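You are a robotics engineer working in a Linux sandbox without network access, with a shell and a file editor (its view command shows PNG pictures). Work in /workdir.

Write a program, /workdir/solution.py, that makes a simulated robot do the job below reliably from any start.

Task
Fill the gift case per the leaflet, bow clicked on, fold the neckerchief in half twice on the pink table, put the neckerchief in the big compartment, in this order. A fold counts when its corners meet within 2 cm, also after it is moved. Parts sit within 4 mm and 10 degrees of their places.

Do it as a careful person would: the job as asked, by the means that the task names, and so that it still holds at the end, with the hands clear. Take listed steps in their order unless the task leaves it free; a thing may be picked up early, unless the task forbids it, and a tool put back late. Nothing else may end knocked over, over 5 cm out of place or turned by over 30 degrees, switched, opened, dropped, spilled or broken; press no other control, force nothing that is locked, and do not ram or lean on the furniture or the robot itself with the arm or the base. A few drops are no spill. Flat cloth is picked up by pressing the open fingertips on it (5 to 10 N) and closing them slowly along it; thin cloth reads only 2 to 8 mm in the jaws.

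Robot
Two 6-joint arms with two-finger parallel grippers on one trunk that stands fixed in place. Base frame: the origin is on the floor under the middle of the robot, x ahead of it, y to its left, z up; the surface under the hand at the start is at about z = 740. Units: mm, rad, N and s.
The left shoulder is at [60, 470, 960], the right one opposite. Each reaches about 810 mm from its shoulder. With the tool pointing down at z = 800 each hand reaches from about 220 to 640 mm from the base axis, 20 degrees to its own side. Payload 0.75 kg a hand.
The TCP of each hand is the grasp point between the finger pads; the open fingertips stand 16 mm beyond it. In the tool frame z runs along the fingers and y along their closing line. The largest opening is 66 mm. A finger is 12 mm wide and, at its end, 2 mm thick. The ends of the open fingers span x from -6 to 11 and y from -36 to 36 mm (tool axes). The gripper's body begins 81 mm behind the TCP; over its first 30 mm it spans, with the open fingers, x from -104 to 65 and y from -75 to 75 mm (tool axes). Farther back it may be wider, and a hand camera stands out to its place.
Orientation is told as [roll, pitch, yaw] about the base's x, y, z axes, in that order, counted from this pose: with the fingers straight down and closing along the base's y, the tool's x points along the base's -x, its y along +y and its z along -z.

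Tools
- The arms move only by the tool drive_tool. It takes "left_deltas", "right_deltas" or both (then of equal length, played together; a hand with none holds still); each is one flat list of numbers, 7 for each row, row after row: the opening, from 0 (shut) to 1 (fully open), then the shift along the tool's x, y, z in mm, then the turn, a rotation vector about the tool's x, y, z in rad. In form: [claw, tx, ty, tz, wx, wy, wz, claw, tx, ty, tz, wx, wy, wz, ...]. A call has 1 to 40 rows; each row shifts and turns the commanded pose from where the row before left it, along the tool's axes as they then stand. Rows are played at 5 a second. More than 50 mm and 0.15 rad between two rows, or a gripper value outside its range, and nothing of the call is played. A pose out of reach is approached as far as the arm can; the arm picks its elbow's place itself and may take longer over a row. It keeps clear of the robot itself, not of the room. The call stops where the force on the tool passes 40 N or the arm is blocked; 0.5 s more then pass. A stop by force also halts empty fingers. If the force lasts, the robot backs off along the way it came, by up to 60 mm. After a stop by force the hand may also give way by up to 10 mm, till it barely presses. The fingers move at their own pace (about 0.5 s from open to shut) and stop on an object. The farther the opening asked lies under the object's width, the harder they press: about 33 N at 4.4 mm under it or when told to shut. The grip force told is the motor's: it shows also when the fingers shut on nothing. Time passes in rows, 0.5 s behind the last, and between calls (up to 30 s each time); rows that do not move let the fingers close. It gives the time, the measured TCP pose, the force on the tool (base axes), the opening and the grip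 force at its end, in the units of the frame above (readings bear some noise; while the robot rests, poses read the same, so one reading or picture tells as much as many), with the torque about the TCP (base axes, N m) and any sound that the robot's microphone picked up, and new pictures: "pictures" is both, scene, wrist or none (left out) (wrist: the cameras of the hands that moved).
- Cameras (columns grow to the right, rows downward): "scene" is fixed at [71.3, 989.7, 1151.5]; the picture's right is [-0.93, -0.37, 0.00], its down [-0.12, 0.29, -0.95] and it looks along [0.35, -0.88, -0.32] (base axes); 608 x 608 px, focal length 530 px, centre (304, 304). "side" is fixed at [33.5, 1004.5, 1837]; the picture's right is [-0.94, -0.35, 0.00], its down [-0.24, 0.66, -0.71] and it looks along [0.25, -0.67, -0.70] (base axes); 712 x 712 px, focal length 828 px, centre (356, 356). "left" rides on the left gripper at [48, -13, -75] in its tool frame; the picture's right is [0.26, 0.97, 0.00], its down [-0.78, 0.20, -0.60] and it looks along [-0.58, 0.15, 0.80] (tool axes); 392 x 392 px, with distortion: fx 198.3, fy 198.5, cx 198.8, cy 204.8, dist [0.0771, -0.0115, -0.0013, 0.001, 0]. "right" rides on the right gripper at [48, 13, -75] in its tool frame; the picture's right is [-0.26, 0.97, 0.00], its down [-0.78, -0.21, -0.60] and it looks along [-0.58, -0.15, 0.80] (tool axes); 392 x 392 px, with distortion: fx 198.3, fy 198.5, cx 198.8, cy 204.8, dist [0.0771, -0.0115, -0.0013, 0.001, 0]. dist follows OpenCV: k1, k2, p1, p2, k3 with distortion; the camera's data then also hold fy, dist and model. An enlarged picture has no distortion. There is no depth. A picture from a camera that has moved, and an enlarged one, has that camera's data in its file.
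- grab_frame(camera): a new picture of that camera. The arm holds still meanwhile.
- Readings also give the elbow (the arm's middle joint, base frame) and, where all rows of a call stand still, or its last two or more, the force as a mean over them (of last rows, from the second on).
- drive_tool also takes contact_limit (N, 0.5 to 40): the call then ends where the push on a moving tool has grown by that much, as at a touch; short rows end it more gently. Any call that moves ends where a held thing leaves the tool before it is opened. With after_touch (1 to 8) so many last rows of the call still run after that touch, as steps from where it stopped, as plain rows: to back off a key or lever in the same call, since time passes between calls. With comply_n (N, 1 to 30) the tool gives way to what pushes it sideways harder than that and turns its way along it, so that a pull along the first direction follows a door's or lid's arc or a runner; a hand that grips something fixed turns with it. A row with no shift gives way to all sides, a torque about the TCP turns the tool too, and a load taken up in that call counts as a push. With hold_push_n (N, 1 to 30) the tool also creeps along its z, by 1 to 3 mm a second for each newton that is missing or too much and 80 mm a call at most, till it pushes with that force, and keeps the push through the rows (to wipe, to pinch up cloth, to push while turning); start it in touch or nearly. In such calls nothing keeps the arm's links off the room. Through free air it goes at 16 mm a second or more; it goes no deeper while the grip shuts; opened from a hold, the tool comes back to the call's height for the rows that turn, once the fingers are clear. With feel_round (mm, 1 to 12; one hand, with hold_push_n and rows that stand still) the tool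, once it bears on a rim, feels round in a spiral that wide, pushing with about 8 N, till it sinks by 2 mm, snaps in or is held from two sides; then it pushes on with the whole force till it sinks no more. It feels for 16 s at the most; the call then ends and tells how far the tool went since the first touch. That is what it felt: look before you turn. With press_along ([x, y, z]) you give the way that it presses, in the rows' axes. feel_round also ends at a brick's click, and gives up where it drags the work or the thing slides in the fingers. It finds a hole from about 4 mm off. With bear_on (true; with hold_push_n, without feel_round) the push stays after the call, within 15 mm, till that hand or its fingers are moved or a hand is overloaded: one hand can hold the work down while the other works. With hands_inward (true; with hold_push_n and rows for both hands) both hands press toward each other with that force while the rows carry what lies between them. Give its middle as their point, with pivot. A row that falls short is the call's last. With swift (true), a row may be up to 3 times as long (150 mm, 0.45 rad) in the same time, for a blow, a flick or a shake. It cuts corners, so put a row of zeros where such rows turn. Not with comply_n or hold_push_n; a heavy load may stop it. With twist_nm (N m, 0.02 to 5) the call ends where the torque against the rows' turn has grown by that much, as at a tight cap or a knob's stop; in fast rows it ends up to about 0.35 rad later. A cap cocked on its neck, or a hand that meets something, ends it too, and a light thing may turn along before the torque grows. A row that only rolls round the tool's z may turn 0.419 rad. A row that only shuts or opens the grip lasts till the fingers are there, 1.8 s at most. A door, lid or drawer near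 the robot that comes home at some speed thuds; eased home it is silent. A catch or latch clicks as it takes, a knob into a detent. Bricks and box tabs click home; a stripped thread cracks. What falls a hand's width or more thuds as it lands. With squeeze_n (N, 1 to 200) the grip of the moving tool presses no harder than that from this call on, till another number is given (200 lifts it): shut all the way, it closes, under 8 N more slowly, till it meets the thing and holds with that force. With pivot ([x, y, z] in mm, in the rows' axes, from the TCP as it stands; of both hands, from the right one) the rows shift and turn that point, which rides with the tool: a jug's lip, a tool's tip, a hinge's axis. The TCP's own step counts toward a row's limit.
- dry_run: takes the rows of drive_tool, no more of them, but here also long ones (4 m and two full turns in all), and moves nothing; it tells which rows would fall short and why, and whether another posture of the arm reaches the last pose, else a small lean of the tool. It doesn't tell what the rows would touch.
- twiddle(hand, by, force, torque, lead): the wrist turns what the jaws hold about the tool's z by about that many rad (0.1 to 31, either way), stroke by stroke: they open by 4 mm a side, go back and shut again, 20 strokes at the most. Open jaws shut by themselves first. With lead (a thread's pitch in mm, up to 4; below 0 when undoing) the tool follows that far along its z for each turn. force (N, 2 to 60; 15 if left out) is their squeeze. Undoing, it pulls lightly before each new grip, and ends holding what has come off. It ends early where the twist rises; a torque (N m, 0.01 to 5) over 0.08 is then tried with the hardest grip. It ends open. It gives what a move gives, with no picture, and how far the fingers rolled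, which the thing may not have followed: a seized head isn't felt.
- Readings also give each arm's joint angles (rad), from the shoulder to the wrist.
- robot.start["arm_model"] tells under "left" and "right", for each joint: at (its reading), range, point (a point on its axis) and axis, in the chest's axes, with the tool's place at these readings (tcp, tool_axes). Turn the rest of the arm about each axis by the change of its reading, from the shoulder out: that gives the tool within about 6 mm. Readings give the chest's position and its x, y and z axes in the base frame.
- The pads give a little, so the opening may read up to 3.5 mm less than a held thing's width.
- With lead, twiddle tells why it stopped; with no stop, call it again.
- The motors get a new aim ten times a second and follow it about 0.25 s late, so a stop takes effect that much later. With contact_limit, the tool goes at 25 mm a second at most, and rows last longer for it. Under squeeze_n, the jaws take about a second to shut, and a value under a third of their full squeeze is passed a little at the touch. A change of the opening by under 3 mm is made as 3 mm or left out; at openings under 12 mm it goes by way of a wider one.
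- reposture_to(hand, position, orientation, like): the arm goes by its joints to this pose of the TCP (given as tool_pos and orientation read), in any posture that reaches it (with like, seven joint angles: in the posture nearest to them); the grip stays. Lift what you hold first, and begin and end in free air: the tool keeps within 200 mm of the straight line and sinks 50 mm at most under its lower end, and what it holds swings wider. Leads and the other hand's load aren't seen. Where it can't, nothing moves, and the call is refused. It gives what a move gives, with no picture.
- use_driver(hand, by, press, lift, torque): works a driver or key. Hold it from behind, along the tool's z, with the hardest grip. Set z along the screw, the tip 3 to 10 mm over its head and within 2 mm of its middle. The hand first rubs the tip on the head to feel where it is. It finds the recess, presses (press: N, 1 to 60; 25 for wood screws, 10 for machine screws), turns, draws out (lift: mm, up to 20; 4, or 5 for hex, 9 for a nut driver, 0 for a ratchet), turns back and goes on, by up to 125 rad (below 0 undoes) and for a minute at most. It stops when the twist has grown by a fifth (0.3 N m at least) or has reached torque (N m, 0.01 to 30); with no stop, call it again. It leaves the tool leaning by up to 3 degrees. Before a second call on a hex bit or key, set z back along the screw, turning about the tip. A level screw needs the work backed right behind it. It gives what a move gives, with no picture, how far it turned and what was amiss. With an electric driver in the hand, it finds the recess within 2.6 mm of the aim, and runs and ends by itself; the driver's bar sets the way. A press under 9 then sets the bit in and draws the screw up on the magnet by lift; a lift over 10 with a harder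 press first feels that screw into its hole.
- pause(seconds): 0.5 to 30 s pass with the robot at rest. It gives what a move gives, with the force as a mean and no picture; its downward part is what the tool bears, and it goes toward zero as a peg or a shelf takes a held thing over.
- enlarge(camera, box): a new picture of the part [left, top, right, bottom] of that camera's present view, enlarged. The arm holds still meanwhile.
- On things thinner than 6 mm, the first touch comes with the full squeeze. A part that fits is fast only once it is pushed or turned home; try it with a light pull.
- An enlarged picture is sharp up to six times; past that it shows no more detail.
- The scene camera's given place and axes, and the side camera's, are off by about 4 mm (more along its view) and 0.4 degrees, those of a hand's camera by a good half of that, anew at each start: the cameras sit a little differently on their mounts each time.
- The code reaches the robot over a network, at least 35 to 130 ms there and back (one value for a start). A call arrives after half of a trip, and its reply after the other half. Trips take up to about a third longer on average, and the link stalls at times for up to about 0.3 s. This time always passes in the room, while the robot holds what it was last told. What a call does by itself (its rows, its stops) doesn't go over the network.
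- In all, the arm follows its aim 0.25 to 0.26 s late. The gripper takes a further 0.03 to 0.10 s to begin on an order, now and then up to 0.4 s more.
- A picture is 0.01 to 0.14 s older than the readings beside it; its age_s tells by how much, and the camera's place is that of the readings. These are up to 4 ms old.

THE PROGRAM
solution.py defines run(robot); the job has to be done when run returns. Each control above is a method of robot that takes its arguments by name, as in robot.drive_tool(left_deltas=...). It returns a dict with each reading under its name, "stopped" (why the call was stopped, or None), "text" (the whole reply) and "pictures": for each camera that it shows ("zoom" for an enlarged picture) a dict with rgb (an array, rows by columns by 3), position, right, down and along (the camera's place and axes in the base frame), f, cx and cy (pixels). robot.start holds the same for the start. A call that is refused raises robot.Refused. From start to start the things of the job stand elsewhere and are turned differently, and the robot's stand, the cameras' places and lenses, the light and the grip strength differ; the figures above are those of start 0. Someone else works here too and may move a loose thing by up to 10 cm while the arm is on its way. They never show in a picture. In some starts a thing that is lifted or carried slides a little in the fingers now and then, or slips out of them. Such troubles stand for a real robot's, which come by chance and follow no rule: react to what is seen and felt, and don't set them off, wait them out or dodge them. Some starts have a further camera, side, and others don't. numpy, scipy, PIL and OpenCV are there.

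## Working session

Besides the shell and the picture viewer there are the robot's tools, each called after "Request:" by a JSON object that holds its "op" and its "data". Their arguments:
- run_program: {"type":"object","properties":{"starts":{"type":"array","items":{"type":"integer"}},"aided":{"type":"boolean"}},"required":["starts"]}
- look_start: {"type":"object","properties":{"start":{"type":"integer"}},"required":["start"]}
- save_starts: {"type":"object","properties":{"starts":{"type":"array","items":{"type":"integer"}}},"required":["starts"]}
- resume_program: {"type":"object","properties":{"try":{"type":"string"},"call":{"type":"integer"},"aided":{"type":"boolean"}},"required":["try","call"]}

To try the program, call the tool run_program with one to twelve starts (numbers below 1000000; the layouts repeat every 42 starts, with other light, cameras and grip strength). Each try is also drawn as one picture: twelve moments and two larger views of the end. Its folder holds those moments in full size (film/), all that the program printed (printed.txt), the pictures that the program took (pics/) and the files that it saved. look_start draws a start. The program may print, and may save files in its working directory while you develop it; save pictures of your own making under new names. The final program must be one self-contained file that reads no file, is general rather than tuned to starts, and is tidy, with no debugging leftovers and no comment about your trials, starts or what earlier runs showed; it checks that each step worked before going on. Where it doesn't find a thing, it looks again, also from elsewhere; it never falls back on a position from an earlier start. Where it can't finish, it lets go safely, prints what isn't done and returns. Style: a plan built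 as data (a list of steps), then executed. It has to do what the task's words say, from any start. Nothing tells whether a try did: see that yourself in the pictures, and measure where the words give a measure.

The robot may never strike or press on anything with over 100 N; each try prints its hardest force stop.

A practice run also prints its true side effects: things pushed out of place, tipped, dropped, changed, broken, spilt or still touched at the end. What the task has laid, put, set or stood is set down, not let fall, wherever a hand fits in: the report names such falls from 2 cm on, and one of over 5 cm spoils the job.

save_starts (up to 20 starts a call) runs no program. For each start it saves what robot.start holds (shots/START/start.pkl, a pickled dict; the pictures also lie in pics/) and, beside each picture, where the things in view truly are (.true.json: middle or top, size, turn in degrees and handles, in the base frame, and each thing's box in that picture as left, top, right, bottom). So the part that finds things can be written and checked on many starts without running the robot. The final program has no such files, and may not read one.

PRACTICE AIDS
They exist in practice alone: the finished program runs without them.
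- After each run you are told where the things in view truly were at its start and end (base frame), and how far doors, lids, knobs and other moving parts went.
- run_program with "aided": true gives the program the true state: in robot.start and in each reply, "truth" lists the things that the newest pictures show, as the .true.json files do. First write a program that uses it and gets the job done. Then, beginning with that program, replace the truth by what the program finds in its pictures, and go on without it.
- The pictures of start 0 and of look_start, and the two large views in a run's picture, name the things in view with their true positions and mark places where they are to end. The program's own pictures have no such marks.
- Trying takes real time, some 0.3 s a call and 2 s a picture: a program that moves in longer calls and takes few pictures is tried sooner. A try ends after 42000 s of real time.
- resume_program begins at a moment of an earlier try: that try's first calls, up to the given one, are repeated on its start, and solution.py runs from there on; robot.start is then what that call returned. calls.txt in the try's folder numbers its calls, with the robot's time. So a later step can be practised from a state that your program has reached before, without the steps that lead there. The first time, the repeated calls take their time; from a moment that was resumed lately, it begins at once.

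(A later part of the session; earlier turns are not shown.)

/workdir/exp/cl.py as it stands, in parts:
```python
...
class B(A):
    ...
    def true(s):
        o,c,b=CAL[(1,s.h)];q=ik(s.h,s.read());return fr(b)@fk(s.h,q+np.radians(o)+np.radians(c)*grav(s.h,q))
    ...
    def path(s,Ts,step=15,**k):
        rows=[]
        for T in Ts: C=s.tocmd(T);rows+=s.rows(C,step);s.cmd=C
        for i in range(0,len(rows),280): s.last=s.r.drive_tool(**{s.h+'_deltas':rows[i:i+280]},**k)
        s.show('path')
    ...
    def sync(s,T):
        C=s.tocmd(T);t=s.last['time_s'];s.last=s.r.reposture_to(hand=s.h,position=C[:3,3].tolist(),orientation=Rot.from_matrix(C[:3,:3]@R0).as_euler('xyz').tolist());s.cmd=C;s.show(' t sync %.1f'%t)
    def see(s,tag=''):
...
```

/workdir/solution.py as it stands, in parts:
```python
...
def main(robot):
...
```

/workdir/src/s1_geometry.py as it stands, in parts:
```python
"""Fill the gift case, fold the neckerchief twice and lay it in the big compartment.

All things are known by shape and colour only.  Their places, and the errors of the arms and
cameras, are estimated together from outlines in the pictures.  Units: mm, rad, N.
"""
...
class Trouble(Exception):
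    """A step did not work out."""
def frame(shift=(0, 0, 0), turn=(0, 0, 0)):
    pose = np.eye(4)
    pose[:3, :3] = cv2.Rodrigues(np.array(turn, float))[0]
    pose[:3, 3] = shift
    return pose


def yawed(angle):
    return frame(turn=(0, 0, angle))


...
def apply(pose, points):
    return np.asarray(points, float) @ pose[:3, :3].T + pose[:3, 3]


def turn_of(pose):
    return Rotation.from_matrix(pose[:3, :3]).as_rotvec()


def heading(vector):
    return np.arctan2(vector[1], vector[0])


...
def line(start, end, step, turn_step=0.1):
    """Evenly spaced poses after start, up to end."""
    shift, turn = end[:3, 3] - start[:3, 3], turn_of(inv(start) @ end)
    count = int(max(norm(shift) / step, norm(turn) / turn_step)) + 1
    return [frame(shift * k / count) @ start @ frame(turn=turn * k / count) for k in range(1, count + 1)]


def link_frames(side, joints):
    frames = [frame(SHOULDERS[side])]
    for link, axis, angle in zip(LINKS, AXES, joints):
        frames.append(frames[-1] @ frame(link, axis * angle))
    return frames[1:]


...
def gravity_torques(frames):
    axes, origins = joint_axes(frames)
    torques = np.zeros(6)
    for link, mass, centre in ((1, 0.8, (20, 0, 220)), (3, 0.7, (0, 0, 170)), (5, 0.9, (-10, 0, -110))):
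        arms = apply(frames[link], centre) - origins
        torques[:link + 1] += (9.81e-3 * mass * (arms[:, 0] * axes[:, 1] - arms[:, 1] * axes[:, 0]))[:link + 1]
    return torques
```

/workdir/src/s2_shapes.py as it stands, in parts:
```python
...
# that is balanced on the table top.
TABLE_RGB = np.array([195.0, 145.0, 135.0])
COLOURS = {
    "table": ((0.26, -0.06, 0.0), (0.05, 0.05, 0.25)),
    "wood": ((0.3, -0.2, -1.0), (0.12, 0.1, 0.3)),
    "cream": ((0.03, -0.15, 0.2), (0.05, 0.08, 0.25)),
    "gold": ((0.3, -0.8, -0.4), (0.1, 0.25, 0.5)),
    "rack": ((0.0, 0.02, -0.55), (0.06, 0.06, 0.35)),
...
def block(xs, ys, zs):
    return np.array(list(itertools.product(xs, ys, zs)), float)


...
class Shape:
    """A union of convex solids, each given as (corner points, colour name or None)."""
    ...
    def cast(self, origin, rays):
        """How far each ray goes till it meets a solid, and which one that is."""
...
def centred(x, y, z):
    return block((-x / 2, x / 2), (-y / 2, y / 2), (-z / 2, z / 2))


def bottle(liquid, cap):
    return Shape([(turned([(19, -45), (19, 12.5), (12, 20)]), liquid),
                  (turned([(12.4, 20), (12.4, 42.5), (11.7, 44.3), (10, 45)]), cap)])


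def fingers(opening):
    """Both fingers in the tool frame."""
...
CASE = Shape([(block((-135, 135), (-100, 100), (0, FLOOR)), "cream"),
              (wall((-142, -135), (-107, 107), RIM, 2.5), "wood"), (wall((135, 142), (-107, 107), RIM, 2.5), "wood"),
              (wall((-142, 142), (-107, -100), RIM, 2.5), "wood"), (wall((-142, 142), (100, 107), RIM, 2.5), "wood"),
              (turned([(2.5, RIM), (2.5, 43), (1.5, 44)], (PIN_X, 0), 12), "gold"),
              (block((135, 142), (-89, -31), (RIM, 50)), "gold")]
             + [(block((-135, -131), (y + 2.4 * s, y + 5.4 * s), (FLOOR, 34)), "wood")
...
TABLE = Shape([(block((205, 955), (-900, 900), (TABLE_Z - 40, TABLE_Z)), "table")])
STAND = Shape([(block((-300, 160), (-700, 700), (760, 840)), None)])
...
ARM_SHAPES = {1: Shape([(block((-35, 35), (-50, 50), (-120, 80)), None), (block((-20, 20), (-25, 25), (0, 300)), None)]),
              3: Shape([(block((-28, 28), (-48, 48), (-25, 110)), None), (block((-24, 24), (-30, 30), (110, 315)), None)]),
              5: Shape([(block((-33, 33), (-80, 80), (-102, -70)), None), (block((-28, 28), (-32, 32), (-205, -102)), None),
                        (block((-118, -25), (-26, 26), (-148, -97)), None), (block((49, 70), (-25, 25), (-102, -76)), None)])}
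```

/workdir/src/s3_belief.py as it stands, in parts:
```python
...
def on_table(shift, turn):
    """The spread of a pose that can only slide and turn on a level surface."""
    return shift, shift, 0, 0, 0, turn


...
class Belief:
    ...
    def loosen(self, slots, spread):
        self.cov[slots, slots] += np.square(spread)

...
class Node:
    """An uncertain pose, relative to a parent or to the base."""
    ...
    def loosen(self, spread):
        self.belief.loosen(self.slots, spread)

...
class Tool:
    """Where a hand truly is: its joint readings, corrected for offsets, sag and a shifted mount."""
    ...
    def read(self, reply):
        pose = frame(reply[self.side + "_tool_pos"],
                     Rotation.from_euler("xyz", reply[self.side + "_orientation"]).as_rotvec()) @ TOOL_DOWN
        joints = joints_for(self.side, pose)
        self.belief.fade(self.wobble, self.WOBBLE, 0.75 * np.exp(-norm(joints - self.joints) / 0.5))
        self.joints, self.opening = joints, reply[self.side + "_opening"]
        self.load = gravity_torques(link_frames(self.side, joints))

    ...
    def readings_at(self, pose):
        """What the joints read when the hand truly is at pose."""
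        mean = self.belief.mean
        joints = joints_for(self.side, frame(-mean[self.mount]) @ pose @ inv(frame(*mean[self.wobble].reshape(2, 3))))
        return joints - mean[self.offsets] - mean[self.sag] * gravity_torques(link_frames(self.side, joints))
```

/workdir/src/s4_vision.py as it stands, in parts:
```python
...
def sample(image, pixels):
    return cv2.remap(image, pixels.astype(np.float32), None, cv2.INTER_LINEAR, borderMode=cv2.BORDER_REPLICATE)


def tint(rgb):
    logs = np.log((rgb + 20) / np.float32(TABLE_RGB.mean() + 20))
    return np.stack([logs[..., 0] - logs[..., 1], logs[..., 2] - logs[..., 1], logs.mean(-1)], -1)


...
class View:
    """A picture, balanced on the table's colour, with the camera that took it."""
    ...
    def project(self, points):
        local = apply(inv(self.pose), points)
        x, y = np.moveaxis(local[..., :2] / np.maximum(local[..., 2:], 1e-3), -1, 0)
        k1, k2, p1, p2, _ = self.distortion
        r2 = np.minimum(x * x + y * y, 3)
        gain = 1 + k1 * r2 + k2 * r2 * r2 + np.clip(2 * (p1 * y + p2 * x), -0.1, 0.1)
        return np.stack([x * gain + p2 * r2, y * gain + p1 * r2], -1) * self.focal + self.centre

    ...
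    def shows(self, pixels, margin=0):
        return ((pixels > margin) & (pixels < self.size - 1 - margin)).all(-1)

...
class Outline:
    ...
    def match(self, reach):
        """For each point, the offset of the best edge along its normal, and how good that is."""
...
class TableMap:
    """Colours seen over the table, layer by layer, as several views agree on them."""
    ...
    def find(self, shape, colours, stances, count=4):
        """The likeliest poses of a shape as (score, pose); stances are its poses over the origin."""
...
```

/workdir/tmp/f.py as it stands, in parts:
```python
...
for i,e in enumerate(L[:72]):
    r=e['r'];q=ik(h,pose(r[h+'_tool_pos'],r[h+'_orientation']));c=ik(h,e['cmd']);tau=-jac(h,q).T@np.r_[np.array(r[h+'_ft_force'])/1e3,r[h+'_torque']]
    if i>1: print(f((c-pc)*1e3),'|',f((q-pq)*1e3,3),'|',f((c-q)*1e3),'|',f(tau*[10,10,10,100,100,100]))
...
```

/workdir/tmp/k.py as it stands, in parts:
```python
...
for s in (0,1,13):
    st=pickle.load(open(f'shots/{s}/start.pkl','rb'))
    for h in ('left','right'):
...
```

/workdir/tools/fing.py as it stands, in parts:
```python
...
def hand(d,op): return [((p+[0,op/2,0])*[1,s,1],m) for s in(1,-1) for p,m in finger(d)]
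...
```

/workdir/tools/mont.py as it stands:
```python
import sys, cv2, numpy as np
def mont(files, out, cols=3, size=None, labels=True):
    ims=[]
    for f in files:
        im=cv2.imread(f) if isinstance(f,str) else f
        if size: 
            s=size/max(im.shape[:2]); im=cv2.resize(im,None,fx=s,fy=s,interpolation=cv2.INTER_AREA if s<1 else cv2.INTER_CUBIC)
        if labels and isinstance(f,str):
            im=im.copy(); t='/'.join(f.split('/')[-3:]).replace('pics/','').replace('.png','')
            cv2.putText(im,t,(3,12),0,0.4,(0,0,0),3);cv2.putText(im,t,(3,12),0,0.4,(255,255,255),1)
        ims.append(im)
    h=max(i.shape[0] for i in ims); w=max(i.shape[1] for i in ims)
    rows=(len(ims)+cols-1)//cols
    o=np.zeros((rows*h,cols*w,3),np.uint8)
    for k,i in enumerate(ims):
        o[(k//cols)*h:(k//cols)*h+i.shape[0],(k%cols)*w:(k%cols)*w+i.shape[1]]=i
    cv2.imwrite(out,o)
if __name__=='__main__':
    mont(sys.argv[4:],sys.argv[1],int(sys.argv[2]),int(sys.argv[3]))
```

```bash
cd /workdir && sed -i 's/TABLE_RGB = np.array(\[195.0, 145.0, 135.0\])/TABLE_RGB = np.array([195.0, 152.0, 143.0])/; s/"table": ((0.26, -0.06, 0.0)/"table": ((0.22, -0.05, 0.0)/' src/s2_shapes.py && cat > src/s5_arm.py <<'E'


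# ---------------------------------------------------------------------------------------------
# Moving an arm
# ---------------------------------------------------------------------------------------------

class Arm:
    """Drives one soft arm: each joint is aimed past its goal by its sag and its friction."""
    SAG = np.array([0, -0.0019, 0.002, -0.015, -0.025, 0])
    PLAY = np.array([0.002, 0.004, 0.003, 0.003, 0.004, 0.003])
    PLAY_PER_LOAD = np.array([0, 0.0016, 0, 0, 0, 0])

    def __init__(self, robot, belief, side):
        self.robot, self.side, self.tool = robot, side, Tool(belief, side)
        self.hand = Node(belief, self.tool, np.eye(4), np.zeros(6), name=side + " hand")
        self.grip, self.bias, self.held = FULL_OPENING, np.zeros(6), None
        self.read(robot.start)
        self.command = self.tool.joints

    def read(self, reply):
        if self.hand.shape is None or abs(reply[self.side + "_opening"] - self.tool.opening) > 0.05:
            self.hand.shape = fingers(reply[self.side + "_opening"])
        self.tool.read(reply)
        self.force = np.array(reply[self.side + "_ft_force"])

    def pose(self):
        return self.tool.pose()

    def tip(self):
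        return apply(self.pose(), FINGERTIP)

    def reaches(self, pose, margin=0.03):
        joints = self.tool.readings_at(pose)
        return bool((joints > JOINT_MIN + margin).all() and (joints < JOINT_MAX - margin).all())

    def friction(self, joints):
        """The middle and half the width of the band of commands in which the joints stay there."""
        load = gravity_torques(link_frames(self.side, joints))
        return joints + self.bias + self.SAG * load, self.PLAY + self.PLAY_PER_LOAD * abs(load)

    def aims(self, path):
        """Commands that first take up the play and then lead the joints along the path."""
        middle, play = self.friction(self.tool.joints)
        lead, last, aims = np.clip((self.command - middle) / play, -1, 1), self.tool.joints, []
        for joints in path:
            lead = np.clip(lead + (joints - last) / 0.001, -1, 1)
            if not aims:
                aims.append(middle + 0.8 * lead * play)
            middle, play = self.friction(joints)
            aims.append(middle + lead * play)
            last = joints
        return np.clip(aims, JOINT_MIN - 0.1 * (JOINT_MIN > 0), JOINT_MAX)

    def follow(self, path, grips=None, learn=0.0, **options):
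        """Runs through joint readings; learn is how much of the final miss goes into the bias."""
        drive({self: path}, {self: grips}, **options)
        self.bias = np.clip(self.bias + learn * (path[-1] - self.tool.joints), -0.025, 0.025)

    def move(self, pose, step=8.0, learn=0.0, **options):
        """Goes in a straight line, by step mm a row."""
        self.follow([self.tool.readings_at(p) for p in line(self.pose(), pose, step)], learn=learn, **options)

    def settle(self, pose, tolerance=1.0, point=FINGERTIP, tries=6):
        """Corrects in free air till the given point of the tool is within the tolerance of its goal."""
        for _ in range(tries):
            miss = apply(self.pose(), point) - apply(pose, point)
            if norm(miss / tolerance) < 1 and norm(turn_of(inv(pose) @ self.pose())) < 0.012:
                break
            self.move(pose, learn=0.55)
        note("settle", _, apply(self.pose(), point) - apply(pose, point))  # DEV

    def set_grip(self, opening, **options):
        self.grip = opening
        self.read(self.robot.drive_tool(**{self.side + "_deltas": [opening / FULL_OPENING] + [0] * 6}, **options))

    def resync(self):
        """Makes the robot's commanded pose equal to ours again; in free air only."""
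        self.command = np.clip(self.friction(self.tool.joints)[0], JOINT_MIN, JOINT_MAX)
        pose = link_frames(self.side, self.command)[-1]
        angles = Rotation.from_matrix((pose @ TOOL_DOWN)[:3, :3]).as_euler("xyz")
        self.read(self.robot.reposture_to(hand=self.side, position=pose[:3, 3].tolist(), orientation=angles.tolist()))


def drive(paths, grips, **options):
    """Plays equally long joint paths on one or both arms, with an opening for each step if given."""
    rows = {arm: [] for arm in paths}
    for k, aims in enumerate(zip(*[arm.aims(path) for arm, path in paths.items()])):
        legs = [[link_frames(arm.side, joints)[-1] for joints in (arm.command, aim)] for arm, aim in zip(paths, aims)]
        count = max(len(line(*leg, 48, 0.145)) for leg in legs)
        for arm, aim, (start, end) in zip(paths, aims, legs):
            arm.command = aim
            if k and grips.get(arm) is not None:
                arm.grip = grips[arm][k - 1]
            shift, turn = (inv(start) @ end)[:3, 3] / count, turn_of(inv(start) @ end) / count
            rows[arm] += [[arm.grip / FULL_OPENING, *apply(frame(turn=-turn * i), shift), *turn] for i in range(count)]
    for first in range(0, len(rows[arm]), 40):
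        reply = arm.robot.drive_tool(**{a.side + "_deltas": np.ravel(rows[a][first:first + 40]).tolist() for a in rows},
                                     **options)
        for moved in rows:
            moved.read(reply)
            record(moved, paths[moved], reply)  # DEV
        if reply["stopped"] or "now the measured one" in reply["text"]:
            for moved in rows:
                moved.command = moved.tool.joints
            raise Trouble("the arm was stopped")
E
cat > src/s6_world.py <<'E'


# ---------------------------------------------------------------------------------------------
# The workplace as the robot knows it
# ---------------------------------------------------------------------------------------------

def surface_points(shape, spacing):
    """Points along all edges of a shape."""
    starts, ends = shape.points[shape.edges[:, 0]], shape.points[shape.edges[:, 1]]
    points = np.vstack([np.linspace(a, b, int(norm(b - a) / spacing) + 2) for a, b in zip(starts, ends)])
    return points[np.unique((points / (spacing / 2)).round(), axis=0, return_index=True)[1]]


ARM_POINTS = {link: surface_points(ARM_SHAPES[link], 18) for link in (3, 5)}
FINGER_POINTS = surface_points(fingers(20), 9)


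def hand_at(tip, yaw, lean=0.0, towards=None):
    """A tool pose by its fingertips' place; with lean they point out along the heading towards."""
    towards = yaw if towards is None else towards
    return frame(tip, (0, 0, towards)) @ frame(turn=(0, -lean, 0)) @ yawed(yaw - towards) @ TOOL_DOWN @ frame(-FINGERTIP)


class World:
    def __init__(self, robot):
        self.robot, self.belief, self.dice = robot, Belief(), np.random.default_rng(0)
        self.arms = {side: Arm(robot, self.belief, side) for side in SHOULDERS}
        self.cameras, self.balances, self.first_views, self.things = {}, {}, {}, []
        for name, picture in robot.start["pictures"].items():
            self.add_camera(name, picture)
        self.fixed_cameras = [name for name in self.cameras if name not in self.arms]

    def add_camera(self, name, picture):
        axes = Rotation.from_matrix(np.array([picture[key] for key in ("right", "down", "along")]).T)
        pose = frame(picture["position"], axes.as_rotvec())
        if name in self.arms:
            tool = self.arms[name].tool
            camera = Node(self.belief, tool, inv(tool.pose()) @ pose, (2.5, 2, 3, 0.004, 0.004, 0.004), name=name)
        else:
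            camera = Node(self.belief, None, pose, (6, 6, 6, 0.006, 0.006, 0.006), name=name)
        view = View(picture, camera)
        pixels = view.project(block(np.arange(230, 700, 10), np.arange(-450, 450, 10), [TABLE_Z]))
        colours = sample(view.rgb, pixels[view.shows(pixels)][None])[0]
        pink = (abs(tint(colours) - COLOURS["table"][0]) < (0.13, 0.18, 0.6)).all(1)
        self.cameras[name] = camera
        self.balances[name] = TABLE_RGB / np.median(colours[pink], 0) if pink.sum() > 50 else np.ones(3)
        self.first_views[name] = View(picture, camera, self.balances[name])

    def add(self, name, shape):
        return Node(self.belief, None, np.eye(4), np.zeros(6), shape, name)

    def scene(self, without=None):
        """All that may show in a picture, as (shape, pose)."""
        scene = [(TABLE, np.eye(4)), (STAND, np.eye(4))]
        scene += [(node.shape, node.pose()) for node in self.things + [arm.hand for arm in self.arms.values()]
                  if node is not without]
        for arm in self.arms.values():
            frames = arm.tool.frames()
            scene += [(shape, frames[link]) for link, shape in ARM_SHAPES.items()]
        return scene

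    def picture(self, name, points=None):
        """A new view from a camera, enlarged round the given points; None if it can't show them."""
        camera, whole = self.cameras[name], self.first_views[name]
        if points is None:
            return View(self.robot.grab_frame(camera=name)["pictures"][name], camera, self.balances[name])
        pixels = whole.project(apply(whole.pose @ inv(camera.pose()), points))
        if not whole.shows(pixels).any():
            return None
        pixels = np.clip(pixels, 0, whole.size)
        width = int(np.clip(np.ptp(pixels, axis=0).max() * 1.1 + 16, whole.size[0] / 6, whole.size.min()))
        corner = np.clip((pixels.min(0) + pixels.max(0) - width) / 2, 0, whole.size - width).astype(int)
        reply = self.robot.enlarge(camera=name, box=[*corner.tolist(), *(corner + width).tolist()])
        return View(reply["pictures"]["zoom"], camera, self.balances[name])

    def fit(self, view, node, need=0.45):
        return fit(view, node, self.scene(node), self.dice, need) if view else 0.0

    def fit_all(self, views, node):
        """Fits a node in views taken earlier; gives the share of its outline that they confirm."""
        shares = sorted(self.fit(view, node, 0.35) for view in views)
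        return np.mean(shares[-3:])

    def identify(self, node, views, candidates, spread):
        """Puts the node at that candidate pose whose outline the views confirm best."""
        before, outcomes = (self.belief.mean, self.belief.cov), []
        for score, pose in candidates:
            if score > max(0.04, 0.4 * candidates[0][0]):
                self.belief.mean, self.belief.cov = (a.copy() for a in before)
                node.put(None, pose, spread)
                share = self.fit_all(views, node)
                note("candidate", node.name, pose[:3, 3], node.pose()[:3, 3], score, share)  # DEV
                outcomes.append((share + score, self.belief.mean, self.belief.cov, pose))
        merit, mean, cov, node.anchor = max(outcomes, key=lambda o: o[0], default=(0, *before, node.anchor))
        self.belief.mean, self.belief.cov = (mean, cov) if merit > 0.45 else before
        if merit > 0.45 and node not in self.things:
            self.things.append(node)
        return merit > 0.45
E
cat > src/dev.py <<'E'


import contextlib, pickle, time, os, traceback
np.set_printoptions(precision=2, suppress=True, linewidth=200)
DEV = dict(n=0, t=0.0, moves=[], draw=True, dir='.', last=None)


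def note(*words):
    print('%.0f' % DEV['t'], *[('%.2f' % w if isinstance(w, (float, np.floating)) else w.round(1) if isinstance(w, np.ndarray) and w.dtype.kind == 'f' else w) for w in words])


def record(arm, path, reply):
    DEV['t'] = reply['time_s']
    DEV['moves'].append((arm.side, np.array(path), arm.command.copy(), arm.tool.joints.copy(), arm.bias.copy(), arm.force.copy(), reply['time_s']))
    if reply['stopped'] or 'short' in reply['text'] or 'measured one' in reply['text']:
        note('STOP', reply['stopped'], [l for l in reply['text'].split('\n') if not l.startswith(('left_', 'right_', 'chest', 'time'))])


def trace(view, node, outline, share):
    if not DEV['draw']:
        return
    if not hasattr(view, 'im'):
        DEV['n'] += 1
        view.id = DEV['n']
        view.im = np.clip(view.rgb[..., ::-1], 0, 255).astype(np.uint8).copy()
        view.k = 0
    if len(outline) >= 12:
        view.pose = view.camera.pose()
        off, q = outline.match(2)
        for u, g in zip(outline.pixels, q):
            cv2.circle(view.im, tuple(np.round(u * 16).astype(int)), 6, (0, 255, 0) if g > 0.25 else (255, 255, 0), -1, cv2.LINE_AA, 4)
        view.k += 1
        cv2.putText(view.im, '%s %.2f' % (node.name, share), (3, 14 + 12 * view.k), 0, 0.4, (255, 255, 255), 1)
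    cv2.imwrite('%s/v%03d_%s.jpg' % (DEV['dir'], view.id, view.camera.name), view.im, [1, 92])


class Recorder:
    def __init__(self, robot):
        self.robot, self.start, self.Refused, self.log, self.truth = robot, robot.start, robot.Refused, [('start', {}, robot.start)], {}

    def __getattr__(self, name):
        def call(**k):
            r = getattr(self.robot, name)(**k)
            self.log.append((name, k, r))
            if r.get('truth'):
                DEV['truth'] = r['truth']
            return r
        return call


def devrun(main):
    def go(robot):
        rec = Recorder(robot)
        with contextlib.redirect_stdout(open('out.txt', 'w', buffering=1)):
            try:
                t = time.time()
                main(rec)
            except Exception:
                print(traceback.format_exc())
            finally:
                print('real', time.time() - t, 'cpu', time.process_time())
                pickle.dump(DEV['moves'], open('moves.pkl', 'wb'))
                pickle.dump([(n, k, {a: ({c: {d: e for d, e in p.items() if d != 'rgb'} for c, p in b.items()} if a == 'pictures' else b) for a, b in r.items()}) for n, k, r in rec.log], open('log.pkl', 'wb'))
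    return go
E
cat > tools/lib.py <<'E'
import glob,sys,json
sys.path.insert(0,'tools')
from mont import mont
for _f in sorted(glob.glob('src/s*.py'))+['src/dev.py']: exec(compile(open(_f).read(),_f,'exec'))
DEV['dir']='tmp/v'
def truth(s):
    o=[]
    for f in glob.glob(f'shots/{s%42}/pics/*.true.json'):
        for t in json.load(open(f))['things']:
            if not any(u['name']==t['name'] and u.get('centre')==t.get('centre') for u in o): o.append(t)
    return o
E
mkdir -p tmp/v; cat > tmp/c.py <<'E'
exec(open('tools/lib.py').read())
class R: pass
note=lambda *a:0
DEV['draw']=False
for s in range(0,32):
    r=R();r.start=pickle.load(open(f'shots/{s}/start.pkl','rb'));t0=time.time();w=World(r);tr={t['name']:t for t in truth(s)}
    m=TableMap(list(w.first_views.values()));c=m.find(CASE,['cream'],[(np.eye(4),np.radians(np.arange(-40,41,10)))],2)
    case=w.add('case',CASE);case.put(None,c[0][1],on_table(20,0.12));w.things.append(case)
    sh=[w.fit(w.first_views[n],case) for n in w.fixed_cameras+['left','right']]
    print(s,np.array([x[0] for x in c]),c[0][1][:2,3]-tr['gift case']['centre'][:2],round(heading(c[0][1][:,0]),2),np.array(sh),case.pose()[:2,3]-tr['gift case']['centre'][:2],round(heading(case.pose()[:,0]),3),round(time.time()-t0,1))
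E
python3 tmp/c.py
```

```text
0 [0.43 0.38] [  7. -15.] 0.0 [0.83 0.97 0.92 0.9 ] [2.88 1.41] 0.002 1.5
1 [0.45 0.4 ] [ 3. 13.] 0.0 [0.83 0.76 0.94 0.96] [0.4 1.5] 0.003 0.8
2 [0.44 0.4 ] [ 19. -31.] 0.0 [0.8  0.76 0.93 0.93] [0.87 1.26] -0.004 0.7
3 [0.5  0.42] [-5. 13.] 0.0 [0.85 0.86 0.99 0.95] [2.66 4.86] -0.0 0.8
4 [0.44 0.41] [ 15. -11.] 0.0 [0.89 0.87 1.   0.91] [ 5.7  -7.12] -0.003 0.8
5 [0.39 0.35] [ -5. -35.] 0.0 [0.76 0.87 1.   0.92] [ 0.45 -6.89] -0.002 0.8
6 [0.4  0.38] [19. -7.] 0.0 [0.83 0.92 0.9  0.95] [2.01 1.8 ] 0.001 0.7
7 [0.49 0.39] [-1.  1.] 0.0 [0.86 0.79 0.98 0.95] [-2.69  1.02] 0.005 0.7
8 [0.44 0.41] [ 11. -23.] 0.0 [0.84 0.82 0.96 0.94] [-4.64 -2.04] -0.005 0.8
9 [0.51 0.43] [ 11. -11.] 0.0 [0.82 0.95 0.95 0.95] [ 2.59 -1.38] -0.002 0.8
10 [0.38 0.37] [ 23. -11.] 0.0 [0.87 0.8  0.87 0.94] [-1.42  3.7 ] 0.002 0.8
11 [0.44 0.37] [-1. 21.] 0.0 [0.84 0.77 1.   0.91] [-1.83  3.59] 0.003 0.8
12 [0.41 0.35] [-5. -7.] 0.0 [0.72 0.86 0.91 0.89] [-3.69 -0.87] -0.0 0.8
13 [0.43 0.36] [  3. -11.] 0.0 [0.82 0.88 0.88 0.92] [-3.84 -4.88] -0.001 0.8
14 [0.52 0.41] [7. 1.] 0.0 [0.79 0.98 0.94 0.94] [ 3.14 -2.27] -0.004 0.8
15 [0.41 0.39] [3. 9.] 0.0 [0.89 0.91 0.94 0.95] [3.96 3.15] 0.003 0.9
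16 [0.47 0.41] [ 3. -7.] 0.0 [0.86 0.98 0.95 0.96] [-1.01  0.23] -0.0 0.9
17 [0.48 0.43] [7. 1.] 0.0 [0.77 0.78 0.98 0.9 ] [0.75 3.18] -0.002 0.8
18 [0.43 0.37] [ 3. -7.] 0.0 [0.78 0.92 0.99 0.98] [2.66 3.7 ] 0.005 0.7
19 [0.41 0.39] [3. 5.] 0.0 [0.85 0.85 0.96 0.97] [-0.19  4.2 ] 0.001 0.8
20 [0.44 0.37] [-5. 17.] 0.0 [0.82 0.81 0.96 0.95] [1.95 5.66] 0.002 0.8
21 [0.39 0.35] [11. 43.] 0.0 [0.84 0.87 1.   0.96] [0.8  4.15] -0.0 0.7
22 [0.49 0.41] [3. 5.] 0.0 [0.8  0.78 1.   0.95] [0.6  3.55] 0.0 0.8
23 [0.43 0.39] [ 11. -15.] 0.0 [0.87 0.98 0.67 0.98] [0.65 1.24] -0.004 0.8
24 [0.4  0.37] [ 11. -15.] 0.0 [0.8  0.94 1.   0.94] [-0.96 -2.13] -0.001 0.8
25 [0.37 0.33] [-5.  5.] 0.0 [0.85 0.79 1.   0.98] [-2.29  0.34] 0.003 0.8
26 [0.4  0.34] [11.  5.] 0.0 [0.83 0.88 0.9  0.95] [-0.15  3.07] 0.001 0.8
27 [0.38 0.36] [-5. 17.] 0.0 [0.77 0.87 0.74 0.95] [-0.93  6.2 ] -0.002 0.9
28 [0.4  0.37] [ 11. -39.] 0.0 [0.72 0.77 0.99 0.96] [ 2.24 -3.5 ] -0.004 0.8
29 [0.4  0.39] [7. 5.] 0.0 [0.75 0.88 0.98 0.99] [6.46 2.55] 0.004 0.7
30 [0.48 0.45] [11. -7.] 0.0 [0.97 0.98 0.88 0.82] [ 1.17 -3.99] -0.005 0.8
31 [0.36 0.35] [11.  5.] 0.0 [0.74 0.9  1.   0.87] [ 3.   -1.81] -0.005 0.7
```

```bash
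cd /workdir && cat >> tools/lib.py <<'E'
class R: pass
SH={'long divider':(LONG_DIVIDER,'ply',0),'short divider':(SHORT_DIVIDER,'ply',90),'greeting card':(CARD,'card',0),'soap box':(Shape([(centred(38,38,78),'green')]),'green',0),'incense box':(Shape([(centred(38,38,78),'blue')]),'blue',0),'rose water bottle':(bottle('rose','gold'),'rose',0),'amber oil bottle':(bottle('amber','black'),'amber',0),'red bow':(BOW,'red',0)}
def trueworld(s):
    r=R();r.start=pickle.load(open(f'shots/{s}/start.pkl','rb'));w=World(r);tr=truth(s);c=[t for t in tr if t['name']=='gift case'][0]['centre']
    def put(n,sh,T): k=w.add(n,sh);k.put(None,T,[1e-3]*6);w.things.append(k);return k
    case=put('case',CASE,frame((*c[:2],740)));put('lr',LONG_RACK,frame((c[0],c[1]+157,740)));put('sr',SHORT_RACK,frame((c[0]-130,c[1]+270,740)))
    for t in tr:
        if t['name'] in SH: put(t['name'],SH[t['name']][0],frame(t['centre'],(0,0,np.radians(t['yaw']+SH[t['name']][2]))))
        if 'leaflet' in t['name']: put('leaflet',LEAFLET,frame((*t['centre'][:2],740),(0,0,np.radians(t['yaw']+90)))@frame((-96.5,0,0)))
    for n in w.fixed_cameras+['left','right']: w.fit(w.first_views[n],case)
    return w
E
cat > tmp/c.py <<'E'
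exec(open('tools/lib.py').read())
note=lambda *a:0
DEV['draw']=False
S={}
for s in range(0,32):
    w=trueworld(s)
    for n,v in w.first_views.items():
        g=np.stack(np.meshgrid(np.arange(0,v.size[0],2),np.arange(0,v.size[1],2)),-1);col=cast(v,w.scene(),g.reshape(-1,2))[3].reshape(g.shape[:2])
        for c in set(col.ravel())-{''}:
            m=cv2.erode((col==c).astype(np.uint8),np.ones((3,3)))>0;t=v.tints[::2,::2][m]
            S.setdefault(c,[]).append(t[np.random.permutation(len(t))[:60]])
    if s in(17,5):
        DEV['draw']=True
        for n,v in w.first_views.items():
            for k in w.things: k.loosen(on_table(1,0.01));w.fit(v,k)
        DEV['draw']=False
im=np.zeros((700,1400,3),np.uint8)
for c,t in S.items():
    t=np.vstack(t);print(c,len(t),*np.percentile(t,[5,16,50,84,95],axis=0).T)
    for x in t[:1500]:
        g=x[2]-(x[0]+x[1])/3;rgb=np.clip(np.exp([g+x[1],g,g+x[0]])*183*1.3,0,255);cv2.circle(im,(int(220+x[0]*250),int(250-x[1]*250)),0,rgb.tolist());cv2.circle(im,(int(1150+x[1]*250),int(150-x[2]*250)),0,rgb.tolist())
cv2.imwrite('tmp/b.png',im)
mont(sorted(glob.glob('tmp/v/*'))[4:8],'tmp/a.png',2,640)
E
rm -f tmp/v/*; python3 tmp/c.py
```

```text
red 2668 [0.43 0.73 1.04 1.3  1.43] [-0.03  0.02  0.09  0.17  0.23] [-1.51 -1.31 -0.93 -0.57 -0.29]
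ply 6488 [0.12 0.19 0.24 0.28 0.31] [-0.4  -0.37 -0.33 -0.26 -0.11] [-1.11 -0.93 -0.64 -0.33  0.03]
green 5585 [-0.41 -0.33 -0.12  0.02  0.09] [-0.36 -0.33 -0.26 -0.17 -0.12] [-0.96 -0.82 -0.56 -0.37 -0.22]
cream 7680 [0.01 0.03 0.05 0.07 0.08] [-0.15 -0.14 -0.12 -0.09 -0.04] [-0.05  0.09  0.22  0.3   0.34]
gold 3932 [0.19 0.23 0.31 0.42 0.57] [-0.84 -0.78 -0.69 -0.51 -0.05] [-1.05 -0.88 -0.6  -0.37 -0.16]
black 7555 [0.03 0.06 0.1  0.17 0.23] [-0.19 -0.12 -0.07 -0.04 -0.01] [-1.54 -1.42 -1.22 -0.77 -0.06]
card 2953 [-0.    0.04  0.15  0.22  0.32] [-0.16 -0.14 -0.11 -0.07 -0.  ] [-0.69 -0.56 -0.37 -0.2  -0.1 ]
rose 5043 [0.31 0.56 0.88 1.05 1.08] [-0.03  0.08  0.23  0.31  0.33] [-0.92 -0.83 -0.68 -0.49 -0.27]
table 7680 [0.06 0.17 0.23 0.26 0.34] [-0.23 -0.13 -0.06 -0.03  0.41] [-0.73 -0.38 -0.05  0.09  0.19]
wood 7680 [0.2  0.23 0.28 0.33 0.36] [-0.26 -0.24 -0.2  -0.15 -0.12] [-1.34 -1.2  -1.01 -0.75 -0.52]
amber 5072 [0.24 0.34 0.44 0.53 0.56] [-1.15 -1.07 -0.8  -0.45 -0.13] [-0.98 -0.91 -0.76 -0.55 -0.15]
blue 5570 [-0.25 -0.13  0.06  0.16  0.21] [-0.01  0.07  0.23  0.4   0.49] [-1.1  -0.97 -0.71 -0.47 -0.22]
rack 6948 [-0.01  0.    0.03  0.12  0.16] [-0.07 -0.03 -0.    0.01  0.02] [-1.26 -1.14 -0.69 -0.4  -0.25]
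paper 1860 [0.01 0.03 0.06 0.11 0.16] [-0.19 -0.15 -0.07 -0.05 -0.02] [-0.55 -0.21  0.18  0.27  0.33]
```

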